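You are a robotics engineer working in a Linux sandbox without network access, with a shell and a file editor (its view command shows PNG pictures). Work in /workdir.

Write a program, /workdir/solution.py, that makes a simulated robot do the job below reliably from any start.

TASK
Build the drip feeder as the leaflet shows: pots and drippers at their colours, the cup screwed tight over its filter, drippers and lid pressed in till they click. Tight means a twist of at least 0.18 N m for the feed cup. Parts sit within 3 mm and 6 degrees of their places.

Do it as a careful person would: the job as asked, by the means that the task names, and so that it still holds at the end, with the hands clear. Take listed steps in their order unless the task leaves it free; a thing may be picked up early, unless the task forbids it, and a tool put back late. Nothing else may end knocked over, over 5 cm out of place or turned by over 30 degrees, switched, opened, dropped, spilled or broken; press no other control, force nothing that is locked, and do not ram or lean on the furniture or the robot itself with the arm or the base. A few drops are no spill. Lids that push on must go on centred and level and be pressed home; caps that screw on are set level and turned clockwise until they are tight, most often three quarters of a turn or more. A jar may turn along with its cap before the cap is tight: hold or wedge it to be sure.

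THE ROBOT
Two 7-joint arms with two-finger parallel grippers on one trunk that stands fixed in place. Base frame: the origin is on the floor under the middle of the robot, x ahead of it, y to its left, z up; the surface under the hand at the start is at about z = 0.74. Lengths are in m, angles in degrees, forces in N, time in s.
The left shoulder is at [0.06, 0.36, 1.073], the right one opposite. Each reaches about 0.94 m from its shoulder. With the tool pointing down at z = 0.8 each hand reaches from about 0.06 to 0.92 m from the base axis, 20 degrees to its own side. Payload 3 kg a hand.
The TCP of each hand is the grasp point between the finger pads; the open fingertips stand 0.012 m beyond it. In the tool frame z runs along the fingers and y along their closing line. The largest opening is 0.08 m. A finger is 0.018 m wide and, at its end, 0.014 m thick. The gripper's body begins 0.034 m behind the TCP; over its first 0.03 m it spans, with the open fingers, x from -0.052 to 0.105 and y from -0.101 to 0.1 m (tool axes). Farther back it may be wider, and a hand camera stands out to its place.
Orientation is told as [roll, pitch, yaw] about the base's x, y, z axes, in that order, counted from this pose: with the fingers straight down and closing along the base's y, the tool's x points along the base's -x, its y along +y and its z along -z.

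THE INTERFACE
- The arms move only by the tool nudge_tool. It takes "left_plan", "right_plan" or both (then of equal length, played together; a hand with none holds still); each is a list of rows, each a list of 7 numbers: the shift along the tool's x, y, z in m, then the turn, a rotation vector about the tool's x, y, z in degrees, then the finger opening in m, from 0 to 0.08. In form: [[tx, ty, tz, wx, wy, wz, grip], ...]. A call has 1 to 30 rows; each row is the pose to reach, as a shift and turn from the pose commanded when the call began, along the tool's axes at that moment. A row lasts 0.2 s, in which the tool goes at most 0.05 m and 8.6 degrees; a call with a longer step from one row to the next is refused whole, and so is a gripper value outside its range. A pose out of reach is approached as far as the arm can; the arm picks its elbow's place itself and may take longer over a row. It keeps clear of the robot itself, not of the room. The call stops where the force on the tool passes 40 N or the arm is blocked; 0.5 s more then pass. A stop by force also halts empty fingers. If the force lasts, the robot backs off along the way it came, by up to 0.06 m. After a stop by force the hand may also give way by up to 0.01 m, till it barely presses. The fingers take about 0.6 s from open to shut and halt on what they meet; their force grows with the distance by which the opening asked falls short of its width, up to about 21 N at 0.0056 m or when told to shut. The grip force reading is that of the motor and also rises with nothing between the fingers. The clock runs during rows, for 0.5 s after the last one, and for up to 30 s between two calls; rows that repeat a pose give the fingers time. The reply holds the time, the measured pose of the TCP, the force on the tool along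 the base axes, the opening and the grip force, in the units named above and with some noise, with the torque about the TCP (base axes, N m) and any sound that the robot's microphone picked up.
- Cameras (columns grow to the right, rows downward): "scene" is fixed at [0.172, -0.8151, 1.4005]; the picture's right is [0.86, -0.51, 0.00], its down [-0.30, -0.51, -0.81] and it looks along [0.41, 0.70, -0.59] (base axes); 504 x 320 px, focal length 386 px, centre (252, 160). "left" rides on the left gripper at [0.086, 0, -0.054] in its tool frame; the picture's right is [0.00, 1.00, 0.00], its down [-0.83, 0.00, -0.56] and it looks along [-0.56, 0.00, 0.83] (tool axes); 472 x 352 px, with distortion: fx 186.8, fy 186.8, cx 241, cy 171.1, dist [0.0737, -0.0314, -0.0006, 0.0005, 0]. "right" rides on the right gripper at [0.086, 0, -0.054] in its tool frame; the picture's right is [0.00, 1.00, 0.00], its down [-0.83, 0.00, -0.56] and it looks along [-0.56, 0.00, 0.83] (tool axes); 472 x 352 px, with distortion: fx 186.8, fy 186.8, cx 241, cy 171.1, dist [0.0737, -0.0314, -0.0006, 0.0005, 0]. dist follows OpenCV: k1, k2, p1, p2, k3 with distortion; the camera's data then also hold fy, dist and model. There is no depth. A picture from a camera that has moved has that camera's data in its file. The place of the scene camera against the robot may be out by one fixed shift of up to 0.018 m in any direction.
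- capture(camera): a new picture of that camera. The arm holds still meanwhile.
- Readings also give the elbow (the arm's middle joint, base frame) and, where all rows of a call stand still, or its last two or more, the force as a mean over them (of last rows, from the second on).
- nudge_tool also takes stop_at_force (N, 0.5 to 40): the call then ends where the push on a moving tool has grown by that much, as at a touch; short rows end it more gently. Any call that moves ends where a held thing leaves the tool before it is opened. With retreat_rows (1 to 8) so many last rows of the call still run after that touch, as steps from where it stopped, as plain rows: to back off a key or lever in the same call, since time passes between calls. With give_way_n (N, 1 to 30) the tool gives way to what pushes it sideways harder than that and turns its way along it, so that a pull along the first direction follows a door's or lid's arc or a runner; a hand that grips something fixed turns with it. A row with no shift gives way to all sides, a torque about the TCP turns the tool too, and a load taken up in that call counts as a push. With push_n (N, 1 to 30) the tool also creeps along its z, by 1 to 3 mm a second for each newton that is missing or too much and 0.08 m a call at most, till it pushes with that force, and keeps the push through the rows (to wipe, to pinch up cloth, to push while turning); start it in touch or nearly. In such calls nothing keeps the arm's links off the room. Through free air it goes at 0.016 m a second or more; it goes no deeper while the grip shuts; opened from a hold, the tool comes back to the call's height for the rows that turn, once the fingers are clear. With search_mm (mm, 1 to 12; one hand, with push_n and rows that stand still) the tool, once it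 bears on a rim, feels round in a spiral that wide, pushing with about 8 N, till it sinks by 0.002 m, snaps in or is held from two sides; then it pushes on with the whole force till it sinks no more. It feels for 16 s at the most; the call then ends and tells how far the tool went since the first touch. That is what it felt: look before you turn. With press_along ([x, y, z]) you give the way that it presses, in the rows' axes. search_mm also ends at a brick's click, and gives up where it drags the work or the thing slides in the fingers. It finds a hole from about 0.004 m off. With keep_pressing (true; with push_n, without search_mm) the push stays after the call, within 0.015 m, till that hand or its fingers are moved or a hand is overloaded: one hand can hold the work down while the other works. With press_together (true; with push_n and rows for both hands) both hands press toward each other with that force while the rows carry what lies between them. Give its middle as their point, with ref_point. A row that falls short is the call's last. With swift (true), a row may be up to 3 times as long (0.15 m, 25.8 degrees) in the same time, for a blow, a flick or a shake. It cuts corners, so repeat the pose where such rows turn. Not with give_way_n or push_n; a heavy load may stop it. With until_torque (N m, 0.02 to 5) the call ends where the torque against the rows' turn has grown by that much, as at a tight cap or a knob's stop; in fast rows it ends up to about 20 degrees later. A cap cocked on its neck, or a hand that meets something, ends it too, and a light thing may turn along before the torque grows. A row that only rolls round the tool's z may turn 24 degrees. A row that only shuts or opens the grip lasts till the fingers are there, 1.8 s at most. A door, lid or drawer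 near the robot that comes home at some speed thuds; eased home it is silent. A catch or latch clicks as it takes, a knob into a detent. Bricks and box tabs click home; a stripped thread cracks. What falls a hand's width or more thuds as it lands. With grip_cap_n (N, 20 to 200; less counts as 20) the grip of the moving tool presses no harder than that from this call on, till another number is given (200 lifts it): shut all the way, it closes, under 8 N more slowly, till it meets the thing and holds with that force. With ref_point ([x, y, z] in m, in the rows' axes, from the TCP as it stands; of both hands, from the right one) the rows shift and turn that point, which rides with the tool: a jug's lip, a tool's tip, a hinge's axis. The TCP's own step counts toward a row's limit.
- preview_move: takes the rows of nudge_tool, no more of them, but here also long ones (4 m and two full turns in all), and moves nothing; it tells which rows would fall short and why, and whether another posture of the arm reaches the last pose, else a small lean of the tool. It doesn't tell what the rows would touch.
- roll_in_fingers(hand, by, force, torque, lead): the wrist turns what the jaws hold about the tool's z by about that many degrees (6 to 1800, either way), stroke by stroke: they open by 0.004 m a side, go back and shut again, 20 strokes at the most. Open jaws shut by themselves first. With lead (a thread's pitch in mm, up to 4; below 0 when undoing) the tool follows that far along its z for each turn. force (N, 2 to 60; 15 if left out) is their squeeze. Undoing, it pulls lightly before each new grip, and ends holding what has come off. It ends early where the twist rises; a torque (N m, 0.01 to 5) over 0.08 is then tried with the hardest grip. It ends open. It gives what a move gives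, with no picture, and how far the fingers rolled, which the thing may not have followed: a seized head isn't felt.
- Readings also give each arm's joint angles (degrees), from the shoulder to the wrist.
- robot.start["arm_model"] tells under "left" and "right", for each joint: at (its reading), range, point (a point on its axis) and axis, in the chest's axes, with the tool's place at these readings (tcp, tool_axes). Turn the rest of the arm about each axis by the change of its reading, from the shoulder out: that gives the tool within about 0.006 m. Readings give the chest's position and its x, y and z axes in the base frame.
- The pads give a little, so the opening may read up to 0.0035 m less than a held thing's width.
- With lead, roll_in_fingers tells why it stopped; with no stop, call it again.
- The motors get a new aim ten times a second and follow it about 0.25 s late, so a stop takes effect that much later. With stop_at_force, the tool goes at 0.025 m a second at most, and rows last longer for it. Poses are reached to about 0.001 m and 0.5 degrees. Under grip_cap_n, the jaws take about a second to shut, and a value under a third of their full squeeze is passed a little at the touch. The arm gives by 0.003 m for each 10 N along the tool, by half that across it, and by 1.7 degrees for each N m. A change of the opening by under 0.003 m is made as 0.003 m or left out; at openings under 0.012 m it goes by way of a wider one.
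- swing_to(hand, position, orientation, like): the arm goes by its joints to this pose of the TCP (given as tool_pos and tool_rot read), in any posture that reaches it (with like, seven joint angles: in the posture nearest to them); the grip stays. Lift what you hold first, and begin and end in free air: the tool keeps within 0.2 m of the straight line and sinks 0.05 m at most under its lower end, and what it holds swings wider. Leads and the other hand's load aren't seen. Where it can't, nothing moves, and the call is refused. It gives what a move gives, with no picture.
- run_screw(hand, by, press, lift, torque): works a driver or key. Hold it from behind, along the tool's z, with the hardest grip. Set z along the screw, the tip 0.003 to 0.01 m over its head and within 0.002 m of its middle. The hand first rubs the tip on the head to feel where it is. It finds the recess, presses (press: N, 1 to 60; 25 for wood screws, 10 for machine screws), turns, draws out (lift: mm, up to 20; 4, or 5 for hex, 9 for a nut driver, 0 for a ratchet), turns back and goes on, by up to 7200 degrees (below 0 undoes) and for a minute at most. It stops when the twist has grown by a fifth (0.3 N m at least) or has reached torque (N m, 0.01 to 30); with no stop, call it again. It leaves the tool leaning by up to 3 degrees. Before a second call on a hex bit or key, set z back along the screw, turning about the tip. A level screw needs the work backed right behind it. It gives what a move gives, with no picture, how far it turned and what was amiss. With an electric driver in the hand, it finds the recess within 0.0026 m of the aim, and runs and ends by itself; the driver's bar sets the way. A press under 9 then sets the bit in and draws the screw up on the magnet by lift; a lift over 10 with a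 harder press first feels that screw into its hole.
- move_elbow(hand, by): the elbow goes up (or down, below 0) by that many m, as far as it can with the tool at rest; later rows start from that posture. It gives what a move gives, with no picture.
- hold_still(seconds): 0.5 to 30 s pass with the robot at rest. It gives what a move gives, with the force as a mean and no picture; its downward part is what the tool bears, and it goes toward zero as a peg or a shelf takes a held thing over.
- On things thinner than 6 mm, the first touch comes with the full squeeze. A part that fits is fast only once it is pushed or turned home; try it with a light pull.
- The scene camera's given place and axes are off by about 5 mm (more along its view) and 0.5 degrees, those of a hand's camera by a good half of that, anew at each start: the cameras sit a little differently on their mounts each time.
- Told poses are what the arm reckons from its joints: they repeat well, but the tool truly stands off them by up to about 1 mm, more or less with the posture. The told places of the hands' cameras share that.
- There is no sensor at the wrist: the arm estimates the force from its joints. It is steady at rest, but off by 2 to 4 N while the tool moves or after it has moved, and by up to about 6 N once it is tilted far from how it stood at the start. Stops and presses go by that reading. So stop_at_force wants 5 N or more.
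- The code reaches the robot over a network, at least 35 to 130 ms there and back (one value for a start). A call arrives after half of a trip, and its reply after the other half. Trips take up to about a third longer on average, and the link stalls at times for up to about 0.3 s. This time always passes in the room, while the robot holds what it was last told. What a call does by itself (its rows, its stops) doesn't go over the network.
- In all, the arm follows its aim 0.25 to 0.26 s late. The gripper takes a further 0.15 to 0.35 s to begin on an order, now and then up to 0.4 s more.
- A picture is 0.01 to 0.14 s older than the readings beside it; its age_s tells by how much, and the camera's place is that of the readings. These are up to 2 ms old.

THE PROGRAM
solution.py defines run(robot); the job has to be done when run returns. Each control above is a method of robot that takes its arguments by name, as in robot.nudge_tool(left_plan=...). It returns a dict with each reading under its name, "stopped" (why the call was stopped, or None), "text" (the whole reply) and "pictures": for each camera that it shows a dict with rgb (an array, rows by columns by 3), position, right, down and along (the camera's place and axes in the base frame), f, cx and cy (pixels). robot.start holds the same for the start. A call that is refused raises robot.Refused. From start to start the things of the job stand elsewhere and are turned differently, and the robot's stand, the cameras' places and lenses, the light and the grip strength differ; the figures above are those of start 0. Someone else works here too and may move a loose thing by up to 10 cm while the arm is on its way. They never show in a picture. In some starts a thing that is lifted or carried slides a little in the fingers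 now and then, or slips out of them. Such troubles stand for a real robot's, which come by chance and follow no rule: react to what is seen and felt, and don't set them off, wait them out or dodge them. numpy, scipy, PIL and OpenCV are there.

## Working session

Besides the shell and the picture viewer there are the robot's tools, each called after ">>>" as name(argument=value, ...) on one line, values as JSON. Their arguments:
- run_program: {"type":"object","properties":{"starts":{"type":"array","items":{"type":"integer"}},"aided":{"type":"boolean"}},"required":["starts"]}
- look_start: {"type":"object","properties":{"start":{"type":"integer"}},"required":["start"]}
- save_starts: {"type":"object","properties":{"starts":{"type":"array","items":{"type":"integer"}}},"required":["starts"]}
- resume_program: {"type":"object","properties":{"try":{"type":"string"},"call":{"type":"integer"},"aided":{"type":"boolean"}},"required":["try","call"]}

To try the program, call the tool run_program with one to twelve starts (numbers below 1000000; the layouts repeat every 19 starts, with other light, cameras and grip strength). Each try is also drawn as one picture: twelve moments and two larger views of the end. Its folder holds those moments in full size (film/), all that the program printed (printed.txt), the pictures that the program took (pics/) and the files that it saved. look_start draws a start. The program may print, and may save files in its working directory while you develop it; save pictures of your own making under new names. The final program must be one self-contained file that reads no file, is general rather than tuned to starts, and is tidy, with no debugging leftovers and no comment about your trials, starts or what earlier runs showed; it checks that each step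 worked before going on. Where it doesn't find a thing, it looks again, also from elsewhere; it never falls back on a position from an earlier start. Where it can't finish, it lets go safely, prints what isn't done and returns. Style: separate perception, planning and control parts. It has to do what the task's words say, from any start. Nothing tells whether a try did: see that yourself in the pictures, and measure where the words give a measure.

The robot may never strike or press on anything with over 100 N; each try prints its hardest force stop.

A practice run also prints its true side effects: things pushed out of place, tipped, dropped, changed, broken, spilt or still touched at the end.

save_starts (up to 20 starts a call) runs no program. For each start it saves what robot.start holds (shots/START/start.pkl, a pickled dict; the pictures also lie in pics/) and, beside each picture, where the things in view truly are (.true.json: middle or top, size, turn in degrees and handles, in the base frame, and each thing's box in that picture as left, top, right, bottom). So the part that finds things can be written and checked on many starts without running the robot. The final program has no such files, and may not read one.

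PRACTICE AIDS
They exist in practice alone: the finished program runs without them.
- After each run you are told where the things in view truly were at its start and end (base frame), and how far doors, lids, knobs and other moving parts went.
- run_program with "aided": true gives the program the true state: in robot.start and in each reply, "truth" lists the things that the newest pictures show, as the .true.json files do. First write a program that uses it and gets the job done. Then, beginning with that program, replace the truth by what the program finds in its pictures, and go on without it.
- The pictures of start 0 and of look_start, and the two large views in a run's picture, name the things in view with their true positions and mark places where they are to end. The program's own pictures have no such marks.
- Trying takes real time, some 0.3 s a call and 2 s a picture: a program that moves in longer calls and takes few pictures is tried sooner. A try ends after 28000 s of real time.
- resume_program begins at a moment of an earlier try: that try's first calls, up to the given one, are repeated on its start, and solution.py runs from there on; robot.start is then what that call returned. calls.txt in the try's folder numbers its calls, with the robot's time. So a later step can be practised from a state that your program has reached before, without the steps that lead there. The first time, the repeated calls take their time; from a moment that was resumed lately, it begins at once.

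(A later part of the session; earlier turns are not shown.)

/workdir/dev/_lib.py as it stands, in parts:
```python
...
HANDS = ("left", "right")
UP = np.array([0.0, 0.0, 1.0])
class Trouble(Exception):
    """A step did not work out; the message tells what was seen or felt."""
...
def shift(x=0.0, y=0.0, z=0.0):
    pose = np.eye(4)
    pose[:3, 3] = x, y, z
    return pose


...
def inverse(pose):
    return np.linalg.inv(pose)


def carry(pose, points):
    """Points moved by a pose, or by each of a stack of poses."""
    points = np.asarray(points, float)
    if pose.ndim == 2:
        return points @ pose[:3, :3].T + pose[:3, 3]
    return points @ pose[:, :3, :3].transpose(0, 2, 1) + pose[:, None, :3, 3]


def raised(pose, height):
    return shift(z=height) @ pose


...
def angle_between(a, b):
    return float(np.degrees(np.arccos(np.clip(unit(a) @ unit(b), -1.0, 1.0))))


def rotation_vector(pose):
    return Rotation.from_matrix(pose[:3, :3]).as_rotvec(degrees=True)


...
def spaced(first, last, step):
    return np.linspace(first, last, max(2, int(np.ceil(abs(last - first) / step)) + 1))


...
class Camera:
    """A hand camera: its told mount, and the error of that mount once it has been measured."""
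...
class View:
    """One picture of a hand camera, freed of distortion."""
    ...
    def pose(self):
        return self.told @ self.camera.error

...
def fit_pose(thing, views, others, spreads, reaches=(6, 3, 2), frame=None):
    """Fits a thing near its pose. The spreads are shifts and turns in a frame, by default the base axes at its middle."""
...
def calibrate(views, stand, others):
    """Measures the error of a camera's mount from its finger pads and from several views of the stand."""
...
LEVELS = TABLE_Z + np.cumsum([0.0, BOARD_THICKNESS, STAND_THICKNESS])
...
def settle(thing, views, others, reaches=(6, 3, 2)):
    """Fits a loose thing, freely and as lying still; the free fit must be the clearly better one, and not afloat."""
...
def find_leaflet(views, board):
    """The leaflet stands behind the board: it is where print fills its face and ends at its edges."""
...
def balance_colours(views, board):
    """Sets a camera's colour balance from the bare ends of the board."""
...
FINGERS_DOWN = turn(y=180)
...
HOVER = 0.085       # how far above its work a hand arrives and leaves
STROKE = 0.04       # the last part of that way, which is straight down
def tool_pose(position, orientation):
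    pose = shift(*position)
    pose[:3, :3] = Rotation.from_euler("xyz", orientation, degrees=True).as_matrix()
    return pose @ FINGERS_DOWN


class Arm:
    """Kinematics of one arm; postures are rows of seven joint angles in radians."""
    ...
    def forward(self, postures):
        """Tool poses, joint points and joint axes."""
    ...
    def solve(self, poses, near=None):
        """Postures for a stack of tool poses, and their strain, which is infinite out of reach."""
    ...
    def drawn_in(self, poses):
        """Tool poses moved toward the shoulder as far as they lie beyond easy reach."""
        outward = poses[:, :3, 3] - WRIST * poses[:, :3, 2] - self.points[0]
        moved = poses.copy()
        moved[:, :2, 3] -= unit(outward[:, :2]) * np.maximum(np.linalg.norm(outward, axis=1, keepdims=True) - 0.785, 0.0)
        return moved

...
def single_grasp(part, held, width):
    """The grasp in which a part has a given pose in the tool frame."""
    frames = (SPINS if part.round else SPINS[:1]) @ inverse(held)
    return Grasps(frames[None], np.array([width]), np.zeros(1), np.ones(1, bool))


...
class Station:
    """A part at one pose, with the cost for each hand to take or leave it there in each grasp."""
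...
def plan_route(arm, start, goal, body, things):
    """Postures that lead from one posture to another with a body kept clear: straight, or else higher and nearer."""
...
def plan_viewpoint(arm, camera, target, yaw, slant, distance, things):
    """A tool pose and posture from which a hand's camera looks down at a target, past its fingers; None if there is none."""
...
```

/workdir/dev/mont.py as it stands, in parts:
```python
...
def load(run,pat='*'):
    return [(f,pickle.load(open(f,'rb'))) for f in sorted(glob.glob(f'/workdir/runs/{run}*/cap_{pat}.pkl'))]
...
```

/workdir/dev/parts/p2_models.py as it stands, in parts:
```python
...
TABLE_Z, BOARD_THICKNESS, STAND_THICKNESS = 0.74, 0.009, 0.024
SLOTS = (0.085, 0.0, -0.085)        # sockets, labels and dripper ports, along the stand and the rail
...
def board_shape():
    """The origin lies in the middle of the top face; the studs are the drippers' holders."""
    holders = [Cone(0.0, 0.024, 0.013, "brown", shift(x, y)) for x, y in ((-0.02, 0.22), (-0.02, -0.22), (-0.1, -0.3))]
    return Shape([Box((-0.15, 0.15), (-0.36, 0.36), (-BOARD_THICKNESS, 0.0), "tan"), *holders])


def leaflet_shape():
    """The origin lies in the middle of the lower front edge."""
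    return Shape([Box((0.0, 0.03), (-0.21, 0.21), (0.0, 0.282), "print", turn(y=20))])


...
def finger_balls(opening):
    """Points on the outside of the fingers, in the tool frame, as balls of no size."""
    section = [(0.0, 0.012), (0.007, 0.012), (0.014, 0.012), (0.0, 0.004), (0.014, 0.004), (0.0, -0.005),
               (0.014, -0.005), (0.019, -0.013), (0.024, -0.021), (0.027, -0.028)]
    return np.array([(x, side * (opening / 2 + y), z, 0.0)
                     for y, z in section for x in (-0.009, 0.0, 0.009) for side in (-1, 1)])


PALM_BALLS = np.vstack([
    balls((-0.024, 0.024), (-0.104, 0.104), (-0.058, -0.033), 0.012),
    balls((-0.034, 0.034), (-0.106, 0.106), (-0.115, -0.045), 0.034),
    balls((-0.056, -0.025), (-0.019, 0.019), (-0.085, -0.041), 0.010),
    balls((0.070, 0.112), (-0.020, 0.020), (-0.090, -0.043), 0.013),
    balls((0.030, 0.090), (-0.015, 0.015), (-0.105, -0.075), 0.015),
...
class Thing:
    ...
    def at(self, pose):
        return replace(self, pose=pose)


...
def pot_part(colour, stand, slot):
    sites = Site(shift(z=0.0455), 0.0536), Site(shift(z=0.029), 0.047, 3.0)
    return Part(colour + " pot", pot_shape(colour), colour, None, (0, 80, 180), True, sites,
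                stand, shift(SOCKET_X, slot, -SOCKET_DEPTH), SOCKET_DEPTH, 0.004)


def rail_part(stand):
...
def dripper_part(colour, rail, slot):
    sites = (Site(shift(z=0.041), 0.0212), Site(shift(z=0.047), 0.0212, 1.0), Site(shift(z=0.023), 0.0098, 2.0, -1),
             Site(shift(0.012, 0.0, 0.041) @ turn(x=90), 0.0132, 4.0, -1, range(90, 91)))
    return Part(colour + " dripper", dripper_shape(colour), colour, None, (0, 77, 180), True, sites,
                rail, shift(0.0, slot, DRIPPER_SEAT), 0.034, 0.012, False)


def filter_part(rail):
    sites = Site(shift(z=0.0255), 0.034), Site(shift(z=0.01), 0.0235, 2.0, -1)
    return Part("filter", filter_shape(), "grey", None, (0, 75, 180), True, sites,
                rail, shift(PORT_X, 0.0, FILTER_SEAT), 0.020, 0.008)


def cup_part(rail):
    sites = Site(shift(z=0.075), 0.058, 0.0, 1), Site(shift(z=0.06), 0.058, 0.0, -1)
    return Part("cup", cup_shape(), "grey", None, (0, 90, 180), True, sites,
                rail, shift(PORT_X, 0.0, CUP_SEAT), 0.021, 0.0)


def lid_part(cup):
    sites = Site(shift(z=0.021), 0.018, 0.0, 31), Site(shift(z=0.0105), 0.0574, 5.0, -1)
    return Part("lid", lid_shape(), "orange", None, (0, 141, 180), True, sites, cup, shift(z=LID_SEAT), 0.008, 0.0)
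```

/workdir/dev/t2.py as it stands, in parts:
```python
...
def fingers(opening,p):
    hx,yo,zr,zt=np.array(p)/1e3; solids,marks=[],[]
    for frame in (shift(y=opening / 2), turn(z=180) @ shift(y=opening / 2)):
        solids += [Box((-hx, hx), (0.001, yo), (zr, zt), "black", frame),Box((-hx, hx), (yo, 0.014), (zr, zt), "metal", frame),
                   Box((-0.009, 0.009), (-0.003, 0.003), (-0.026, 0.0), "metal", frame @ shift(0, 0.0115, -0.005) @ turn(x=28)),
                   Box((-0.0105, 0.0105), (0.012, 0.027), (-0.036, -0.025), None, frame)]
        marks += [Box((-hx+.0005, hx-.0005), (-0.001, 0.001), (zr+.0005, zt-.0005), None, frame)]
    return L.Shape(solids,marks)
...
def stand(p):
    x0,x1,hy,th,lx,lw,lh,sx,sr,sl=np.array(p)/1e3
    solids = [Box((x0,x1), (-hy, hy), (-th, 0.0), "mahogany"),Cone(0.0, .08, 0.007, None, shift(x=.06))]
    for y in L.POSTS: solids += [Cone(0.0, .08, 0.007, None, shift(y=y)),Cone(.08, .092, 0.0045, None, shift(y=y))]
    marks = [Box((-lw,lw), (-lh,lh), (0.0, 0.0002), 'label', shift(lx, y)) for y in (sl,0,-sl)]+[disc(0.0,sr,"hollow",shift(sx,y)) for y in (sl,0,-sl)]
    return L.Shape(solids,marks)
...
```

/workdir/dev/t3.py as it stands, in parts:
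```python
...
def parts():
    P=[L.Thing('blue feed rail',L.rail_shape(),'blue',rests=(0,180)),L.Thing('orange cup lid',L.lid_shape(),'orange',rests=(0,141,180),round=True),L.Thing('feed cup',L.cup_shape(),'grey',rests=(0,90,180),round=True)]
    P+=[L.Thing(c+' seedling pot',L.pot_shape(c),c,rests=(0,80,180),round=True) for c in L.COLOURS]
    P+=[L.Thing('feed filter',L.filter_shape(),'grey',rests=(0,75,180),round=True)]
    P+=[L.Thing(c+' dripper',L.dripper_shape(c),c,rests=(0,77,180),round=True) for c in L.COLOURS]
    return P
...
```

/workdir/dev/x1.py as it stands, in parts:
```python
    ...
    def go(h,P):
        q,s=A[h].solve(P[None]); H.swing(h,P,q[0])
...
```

```bash
cd /workdir; cat > dev/parts/p4_world.py <<'E'
def fit_held(part, view, held):
    """The pose of a part in the tool frame: as it was grasped, unless the picture shows that it has slid."""
    there = part.at(view.tool @ held)
    kept = fit_pose(there, [view], (), [0.0012, 0.0003, 0.0008, 0.7, 2.0, 0.7], (4, 2, 2), view.tool)
    slid = fit_pose(there, [view], (), [0.006, 0.001, 0.006, 3.0, 12.0, 3.0], (16, 10, 6, 3, 2), view.tool)
    return inverse(view.tool) @ (slid if slid.share > kept.share + 0.1 else kept).pose


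def misplacement(part, pose):
    """How far, and by what angle, a part at a pose is off its seat."""
    home = part.at(part.home)
    angle = angle_between(pose[:3, 2], home.axis) if part.round else np.linalg.norm(rotation_vector(inverse(home.pose) @ pose))
    return np.linalg.norm(part.at(pose).middle - home.middle), angle


class Scene:
    """What is known of the things on the table."""

    def __init__(self, stand, labels):
        self.stand, self.leaflet = stand, Thing("leaflet", leaflet_shape())
        self.board = Thing("board", board_shape(), "tan", stand.pose @ shift(BOARD_X, 0.0, -STAND_THICKNESS))
        self.pots = [pot_part(colour, stand, slot) for colour, slot in zip(labels, SLOTS)]
        self.rail = rail_part(stand)
        self.drippers = [dripper_part(colour, self.rail, slot) for colour, slot in zip(labels, SLOTS)]
        self.filter, self.cup = filter_part(self.rail), cup_part(self.rail)
        self.lid = lid_part(self.cup)
        self.parts = [*self.pots, self.rail, *self.drippers, self.filter, self.cup, self.lid]     # in the leaflet's order

    def known(self, *without):
        return [thing for thing in (self.stand, self.board, self.leaflet, *self.parts)
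                if thing.pose is not None and thing not in without]

    def loose_near(self, point, distance, *without):
        near = [thing for thing in self.known(*without) if thing in self.parts and not thing.fitted
                and np.linalg.norm(thing.middle - point) < distance + thing.shape.reach]
        return sorted(near, key=lambda thing: np.linalg.norm(thing.middle - point))

    def put(self, thing, pose):
        """Sets the pose of a thing and of all that is fitted to it."""
        thing.pose = pose
        for part in self.parts:
            if part.fitted and part.base is thing:
                self.put(part, part.home)

    def remeasure(self, thing, views, spreads, hidden_by=()):
        """Fits a thing that should be where it was; gives whether the views bear that out."""
        fit = fit_pose(thing, views, [*self.known(thing), *hidden_by], spreads, (7, 4, 2, 2))
        if fit.share > 0.45 and fit.seen > 0.02:
            self.put(thing, fit.pose)
        return fit.share > 0.45 and fit.seen > 0.02

    def gone(self, part, view):
        """Whether a view shows the place of a loose part well, but not the part."""
        fit = fit_pose(part, [view], self.known(part), [0.004, 0.004, 0.001, 2.0, 2.0, 4.0], (6, 3, 2))
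        return fit.expected > 3 * part.shape.reach and fit.share < 0.3

    def search(self, parts, views):
        """Looks for parts in views, the largest first."""
        for part in sorted(parts, key=lambda part: -part.shape.reach):
            fit = search(part, views, self.known(part))
            part.pose = None if fit is None else fit.pose


E
cat > dev/parts/p7_control.py <<'E'
# ======================================================================================
# Control
# ======================================================================================

class Slipped(Trouble):
    """The held thing has left the fingers."""


class Hands:
    """Moves the arms and keeps the newest readings."""

    def __init__(self, robot):
        self.robot, self.readings, self.clicks = robot, dict(robot.start), 0
        self.asked = {hand: min(self.width(hand), 0.08) for hand in HANDS}

    def tool(self, hand):
        return tool_pose(self.readings[hand + "_tool_pos"], self.readings[hand + "_tool_rot"])

    def posture(self, hand):
        return np.radians(self.readings[hand + "_joint angles"])

    def width(self, hand):
        return self.readings[hand + "_grip_width"]

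    def call(self, name, **arguments):
        try:
            reply = getattr(self.robot, name)(**arguments)
        except self.robot.Refused as refusal:
            raise Trouble(f"{name} was refused: {refusal}") from None
        self.readings.update(reply)
        self.clicks += any(line.startswith("heard") and ("snap" in line or "click" in line)
                           for line in reply["text"].splitlines())
        if "left the tool" in (reply.get("stopped") or ""):
            raise Slipped("it slipped out of the fingers")
        return reply

    def nudge(self, hand, steps, **options):
        rows = [[*map(float, step), float(self.asked[hand])] for step in steps]
        return self.call("nudge_tool", **{hand + "_plan": rows}, **options)["stopped"]

    def slide(self, hand, goal, speed, **options):
        """Goes straight to a pose, easing in and out, and settles there; gives why it was stopped, if it was."""
        step = inverse(self.tool(hand)) @ goal
        step = np.r_[step[:3, 3], rotation_vector(step)]
        length = max(np.linalg.norm(step[:3]) / (0.2 * speed), np.linalg.norm(step[3:]) / 4.0)
        count = int(np.clip(np.ceil(length), 1, 28))
        shares = (1 - np.cos(np.pi * np.arange(1, count + 1) / count)) / 2
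        return self.nudge(hand, np.outer([*shares, 1, 1], step), **options)

    def move(self, hand, goal, speed=0.07):
        """Slides to a pose through free air."""
        for _ in range(3):
            stopped = self.slide(hand, goal, speed)
            miss = np.linalg.norm(self.tool(hand)[:3, 3] - goal[:3, 3])
            if stopped or miss < 0.0005:
                break
        if stopped or miss > 0.005:
            raise Trouble(f"the {hand} hand ended {1000 * miss:.0f} mm short ({stopped})")

    def lower(self, hand, goal, speed=0.014, force=7.0):
        """Slides down to a pose, or to a touch; gives how far above the pose the tool has stayed."""
        self.slide(hand, goal, speed, stop_at_force=force)
        return self.tool(hand)[2, 3] - goal[2, 3]

    def downward(self, hand):
        return self.tool(hand)[:3, :3].T @ -UP

    def press(self, hand, depth, force):
        """Bears down through the arm's give, with at most about that force, and eases off again."""
        steps = np.r_[spaced(0.0, depth, 0.0008)[1:][-24:], depth, depth]
        stopped = self.nudge(hand, np.outer(steps, [*self.downward(hand), 0, 0, 0]), stop_at_force=force)
        excess = ARM_GIVE * max(self.readings[hand + "_force"][2] - 3.0, 0.0)
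        if not stopped:
            self.nudge(hand, np.outer([0.5, 1.0, 1.0], [*-excess * self.downward(hand), 0, 0, 0]))

    def feel_in(self, hand):
        """From a touch on a rim, feels round for the opening."""
        self.nudge(hand, np.zeros((3, 6)), push_n=9.0, search_mm=4.0, press_along=self.downward(hand).tolist())

    def swing(self, hand, goal, posture):
        orientation = Rotation.from_matrix((goal @ FINGERS_DOWN)[:3, :3]).as_euler("xyz", degrees=True)
        stopped = self.call("swing_to", hand=hand, position=goal[:3, 3].tolist(), orientation=orientation.tolist(),
                            like=np.degrees(posture).tolist())["stopped"]
        if stopped:
            raise Trouble(f"the {hand} arm was stopped on its way ({stopped})")

    def grip(self, hand, opening):
        self.asked[hand] = opening
        self.nudge(hand, np.zeros((1, 6)))
        return self.width(hand)

    def roll(self, hand, angle, torque):
        """Screws what lies between the jaws; gives how far they rolled and whether the torque was reached."""
        reply = self.call("roll_in_fingers", hand=hand, by=angle, force=20.0, torque=torque, lead=THREAD_PITCH_MM)
        self.asked[hand] = min(self.width(hand), 0.08)
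        return reply["fingers rolled"], "rose to the torque" in reply["text"]

    def picture(self, hand):
        return self.robot.capture(camera=hand)["pictures"][hand]


class Pilot:
    """Takes the hands, and what they hold, from place to place among known things."""

    def __init__(self, robot):
        self.hands = Hands(robot)
        self.arms = {hand: Arm(robot.start, hand) for hand in HANDS}
        self.cameras = {hand: Camera(robot.start["pictures"][hand], self.hands.tool(hand)) for hand in HANDS}
        self.parked = set()

    def travel(self, hand, goal, posture, things, load=np.zeros((0, 3))):
        """Swings to a pose, with the other arm out of the way; the load is given as points in the tool frame."""
        other = HANDS[1 - HANDS.index(hand)]
        self.park(other, things)
        self.parked.discard(hand)
        self.follow(hand, goal, posture, things, load)

    def follow(self, hand, goal, posture, things, load=np.zeros((0, 3))):
        arm, body = self.arms[hand], np.vstack([finger_balls(self.hands.width(hand)), PALM_BALLS, np.c_[load, 0 * load[:, 0]]])
        route = plan_route(arm, self.hands.posture(hand), posture, body, things)
        for tool, joints in zip([*arm.forward(route)[0][:-1], goal], route):
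            self.hands.swing(hand, tool, joints)

    def park(self, hand, things):
        if hand not in self.parked:
            arm = self.arms[hand]
            tool = tool_pose((0.35, 0.52 * arm.side, 1.08), (0, 0, 0))
            self.follow(hand, tool, arm.solve(tool[None])[0][0], things)
            self.parked.add(hand)

    def view(self, hand):
        """A picture from where the hand is, once it has come to rest."""
        self.hands.nudge(hand, np.zeros((1, 6)))
        return View(self.cameras[hand], self.hands.picture(hand), round(self.hands.width(hand), 4))

    def look(self, hand, target, yaw, slant, distance, things):
        """A list with one view of a target, or with none if the arm finds no way to it."""
        viewpoint = plan_viewpoint(self.arms[hand], self.cameras[hand], np.array(target), yaw, slant, distance, things)
        if viewpoint is None:
            return []
        self.travel(hand, *viewpoint, things)
        if self.hands.asked[hand] < 0.075:
            self.hands.grip(hand, 0.08)
        return [self.view(hand)]


E
cat > dev/parts/p8_job.py <<'E'
# ======================================================================================
# The job
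# ======================================================================================

ATTEMPTS = 9            # transfers and retries for one part
CUP_TORQUE = 0.27       # in N m; the task asks for 0.18
CUP_START = 0.006       # how far above its seat the cup rests on the start of the thread


class Builder:
    """Builds the feeder step by step, checking each step before the next."""

    def __init__(self, robot):
        self.pilot = Pilot(robot)
        self.hands, self.arms, self.scene = self.pilot.hands, self.pilot.arms, None
        self.hand = "right"     # the one at work
        self.held = None        # the pose, in its tool frame, of the part that it holds
        self.hint = None        # where a part was when it was lost

    # ---- Finding things

    def find_stand(self):
        for hand, x, y, yaw in (("right", 0.66, -0.08, 10), ("left", 0.68, 0.05, -25), ("right", 0.72, -0.2, 40),
                                ("left", 0.6, 0.25, 0), ("right", 0.6, -0.35, 0)):
            for view in self.pilot.look(hand, (x, y, LEVELS[1]), yaw, 18, 0.40, ()):
                found = find_stand(view)
                if found:
                    self.scene = Scene(*found)
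                    self.scene.leaflet = find_leaflet([view], self.scene.board)
                    return
        raise Trouble("the stand was not found")

    def survey(self):
        """Finds the stand, calibrates each hand's camera on it, and finds the parts."""
        self.find_stand()
        scene, views = self.scene, []
        for hand in reversed(HANDS):
            side, own = self.arms[hand].side, []
            for x, y, yaw, slant, distance in ((0.02, 0.0, -15, 20, 0.24), (0.04, 0.02, -70, 35, 0.27), (-0.09, 0.27, 0, 15, 0.30),
                                               (0.07, 0.27, 0, 22, 0.28), (0.0, 0.36, 70, 25, 0.30)):
                target = carry(scene.stand.pose, (x, side * y, -0.005))
                own += self.pilot.look(hand, target, side * yaw, slant, distance, scene.known())
            balance_colours(own, scene.board)
            scene.stand.pose = calibrate(own, scene.stand, ())[0]
            scene.board.pose = scene.stand.pose @ shift(BOARD_X, 0.0, -STAND_THICKNESS)
            views += own
        scene.leaflet = find_leaflet(views[::2], scene.board)
        scene.search(scene.parts, views)
        for part in scene.parts:
            if part.pose is None:
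                self.find(part, must=False)

    def find(self, part, must=True):
        """Looks for a part: round about where it was lost, then all over the table."""
        scene, views = self.scene, []
        centre = scene.board.middle
        spots = [(centre + (x, y, 0.0), 0) for y in (-0.5, -0.25, 0.0, 0.25, 0.5) for x in (-0.22, 0.02)]
        if self.hint is not None:
            near = np.array([min(self.hint[0], centre[0] + 0.1), self.hint[1], LEVELS[1]])
            spots.sort(key=lambda spot: np.linalg.norm(spot[0] - near))
            spots = [(near, yaw) for yaw in (0, 50, -50)] + spots
        spots += [(point, yaw) for yaw in (60, -60) for point, _ in spots[-10:]]
        for number, (point, yaw) in enumerate(spots):
            hand = self.hand if abs(point[1]) < 0.15 else HANDS[int(point[1] < 0)]
            views += self.pilot.look(hand, point, yaw, 18, 0.28, scene.known())
            self.hand = hand
            if number % 2:
                scene.search([part], views[-6:])
            if part.pose is not None:
                return
            if not must and number >= 9:
                return
        raise Trouble("it was not found")

    def lose(self, part):
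        self.hint, part.pose, part.failures = part.middle, None, ()

    # ---- Taking and setting down

    def stance(self, part, grasp, drop=0.0, near=None):
        """How the working hand best stands at a part in a given grasp."""
        things = [thing for thing in self.scene.known() if thing.name != part.name]
        stance = Station({self.hand: self.arms[self.hand]}, part, grasp, things, drop).stance(near=near)
        if not np.isfinite(stance.cost):
            raise Trouble("there is no room for the hand")
        return stance

    def recheck(self, part, views):
        """Measures a loose part anew from close by, and sees that its neighbours are still where they were."""
        scene = self.scene
        scene.remeasure(scene.board, views, [0.0015, 0.0015, 0.0002, 0.01, 0.01, 0.1])
        fit = settle(part, views, scene.known(part))
        if fit.share < 0.45:
            self.lose(part)
            raise Trouble("it is no longer where it was")
        part.pose = fit.pose
        for other in scene.loose_near(part.middle, 0.13, part):
            if len(views) == 1 and scene.gone(other, views[0]):
                self.lose(other)
                self.find(other, must=False)
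                raise Trouble(f"the {other.name} beside it has been moved")

    def pick(self, part, transfer):
        hands, stance, views = self.hands, transfer.pick, []
        hand = self.hand = stance.hand
        self.pilot.travel(hand, stance.hover, stance.posture, self.scene.known())
        hands.grip(hand, stance.opening)
        for _ in range(2):
            views.append(self.pilot.view(hand))
            self.recheck(part, views)
            stance = self.stance(part, transfer.grasp, near=hands.tool(hand))
            if np.linalg.norm((stance.tool - transfer.pick.tool)[:3, 3]) > 0.015:
                raise Trouble("it lies elsewhere than it seemed to")
            if abs(stance.opening - hands.asked[hand]) > 0.001:
                hands.grip(hand, stance.opening)
            hands.move(hand, raised(stance.tool, STROKE))
        short = hands.lower(hand, stance.tool, 0.02, 8.0)
        width = hands.grip(hand, 0.0) if short < 0.003 else 0.0
        if abs(width - transfer.grasp.widths[0]) > 0.004:
            part.failures += (stance.tool,)
            hands.grip(hand, stance.opening)
            raise Trouble(f"the grasp failed ({1000 * short:.0f} mm short, {1000 * width:.0f} mm wide)")
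        self.held, part.failures = inverse(hands.tool(hand)) @ part.pose, ()
        part.pose = None
        self.rise()
        self.held = fit_held(part, self.pilot.view(hand), self.held)

    def rise(self):
        """Takes the working hand straight up from its work."""
        tool = self.hands.tool(self.hand)
        self.hands.move(self.hand, raised(tool, STROKE), 0.05)
        self.hands.move(self.hand, self.arms[self.hand].drawn_in(raised(tool, HOVER)[None])[0])

    def hold_stance(self, part, goal, drop=0.0, near=None):
        return self.stance(part.at(goal), single_grasp(part, self.held, self.hands.width(self.hand)), drop, near)

    def bring(self, part, stance):
        self.pilot.travel(self.hand, stance.hover, stance.posture, self.scene.known(), carry(self.held, part.shape.skin))

    def let_go(self, part, opening):
        part.pose, self.held = self.hands.tool(self.hand) @ self.held, None
        self.hands.grip(self.hand, opening)

    def set_down(self, part, goal):
        """Sets the held part down on the table and sees how it has come to lie."""
        self.bring(part, self.hold_stance(part, goal))
        self.held = fit_held(part, self.pilot.view(self.hand), self.held)
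        stance = self.hold_stance(part, goal, near=self.hands.tool(self.hand))
        self.hands.move(self.hand, raised(stance.tool, STROKE))
        self.hands.move(self.hand, raised(stance.tool, 0.012))
        self.hands.lower(self.hand, stance.tool)
        self.let_go(part, stance.opening)
        self.rise()
        fit = settle(part, [self.pilot.view(self.hand)], self.scene.known(part))
        part.pose = fit.pose
        if fit.share < 0.6:
            self.lose(part)

    # ---- Fitting

    def align(self, part, above):
        """Brings the held part over its seat, measuring both in the same pictures."""
        scene, hands, hand, views = self.scene, self.hands, self.hand, []
        self.bring(part, self.hold_stance(part, raised(part.home, above), part.drop))
        grasped = self.held
        for _ in range(2):
            views.append(self.pilot.view(hand))
            self.held = fit_held(part, views[-1], grasped)
            carried = [part.at(view.tool @ self.held) for view in views[-1:]]
            if not scene.remeasure(part.base, views[-1:], [0.003, 0.003, 0.0005, 0.3, 0.3, 0.5], carried):
                raise Trouble(f"the {part.base.name} is not seen where it was")
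            stance = self.hold_stance(part, raised(part.home, above), part.drop, hands.tool(hand))
            hands.move(hand, raised(stance.tool, min(part.depth - above - stance.rise + 0.009, STROKE)))
        return stance

    def insert(self, part, above=0.0):
        """Lowers the held part into its seat, or to a given height over it, and lets go."""
        hands, hand = self.hands, self.hand
        stance = self.align(part, above)
        short = hands.lower(hand, raised(stance.tool, -0.001))
        if short > 0.0045:
            hands.feel_in(hand)
            short = hands.tool(hand)[2, 3] - stance.tool[2, 3]
        if short > 0.0045:
            raise Trouble(f"it stuck {1000 * short:.0f} mm over its seat")
        self.let_go(part, stance.opening)
        self.rise()

    def click_dripper(self, part):
        """Presses on a dripper's head with the shut fingers until it clicks."""
        hands, hand, clicks = self.hands, self.hand, self.hands.clicks
        top = part.shape.high[2] + FINGERTIP
        stance = self.stance(part.at(raised(part.home, -0.002)), single_grasp(part, inverse(shift(z=top) @ FINGERS_DOWN), 0.0))
        raise NotImplementedError

E
echo ok
```

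```text
ok
```

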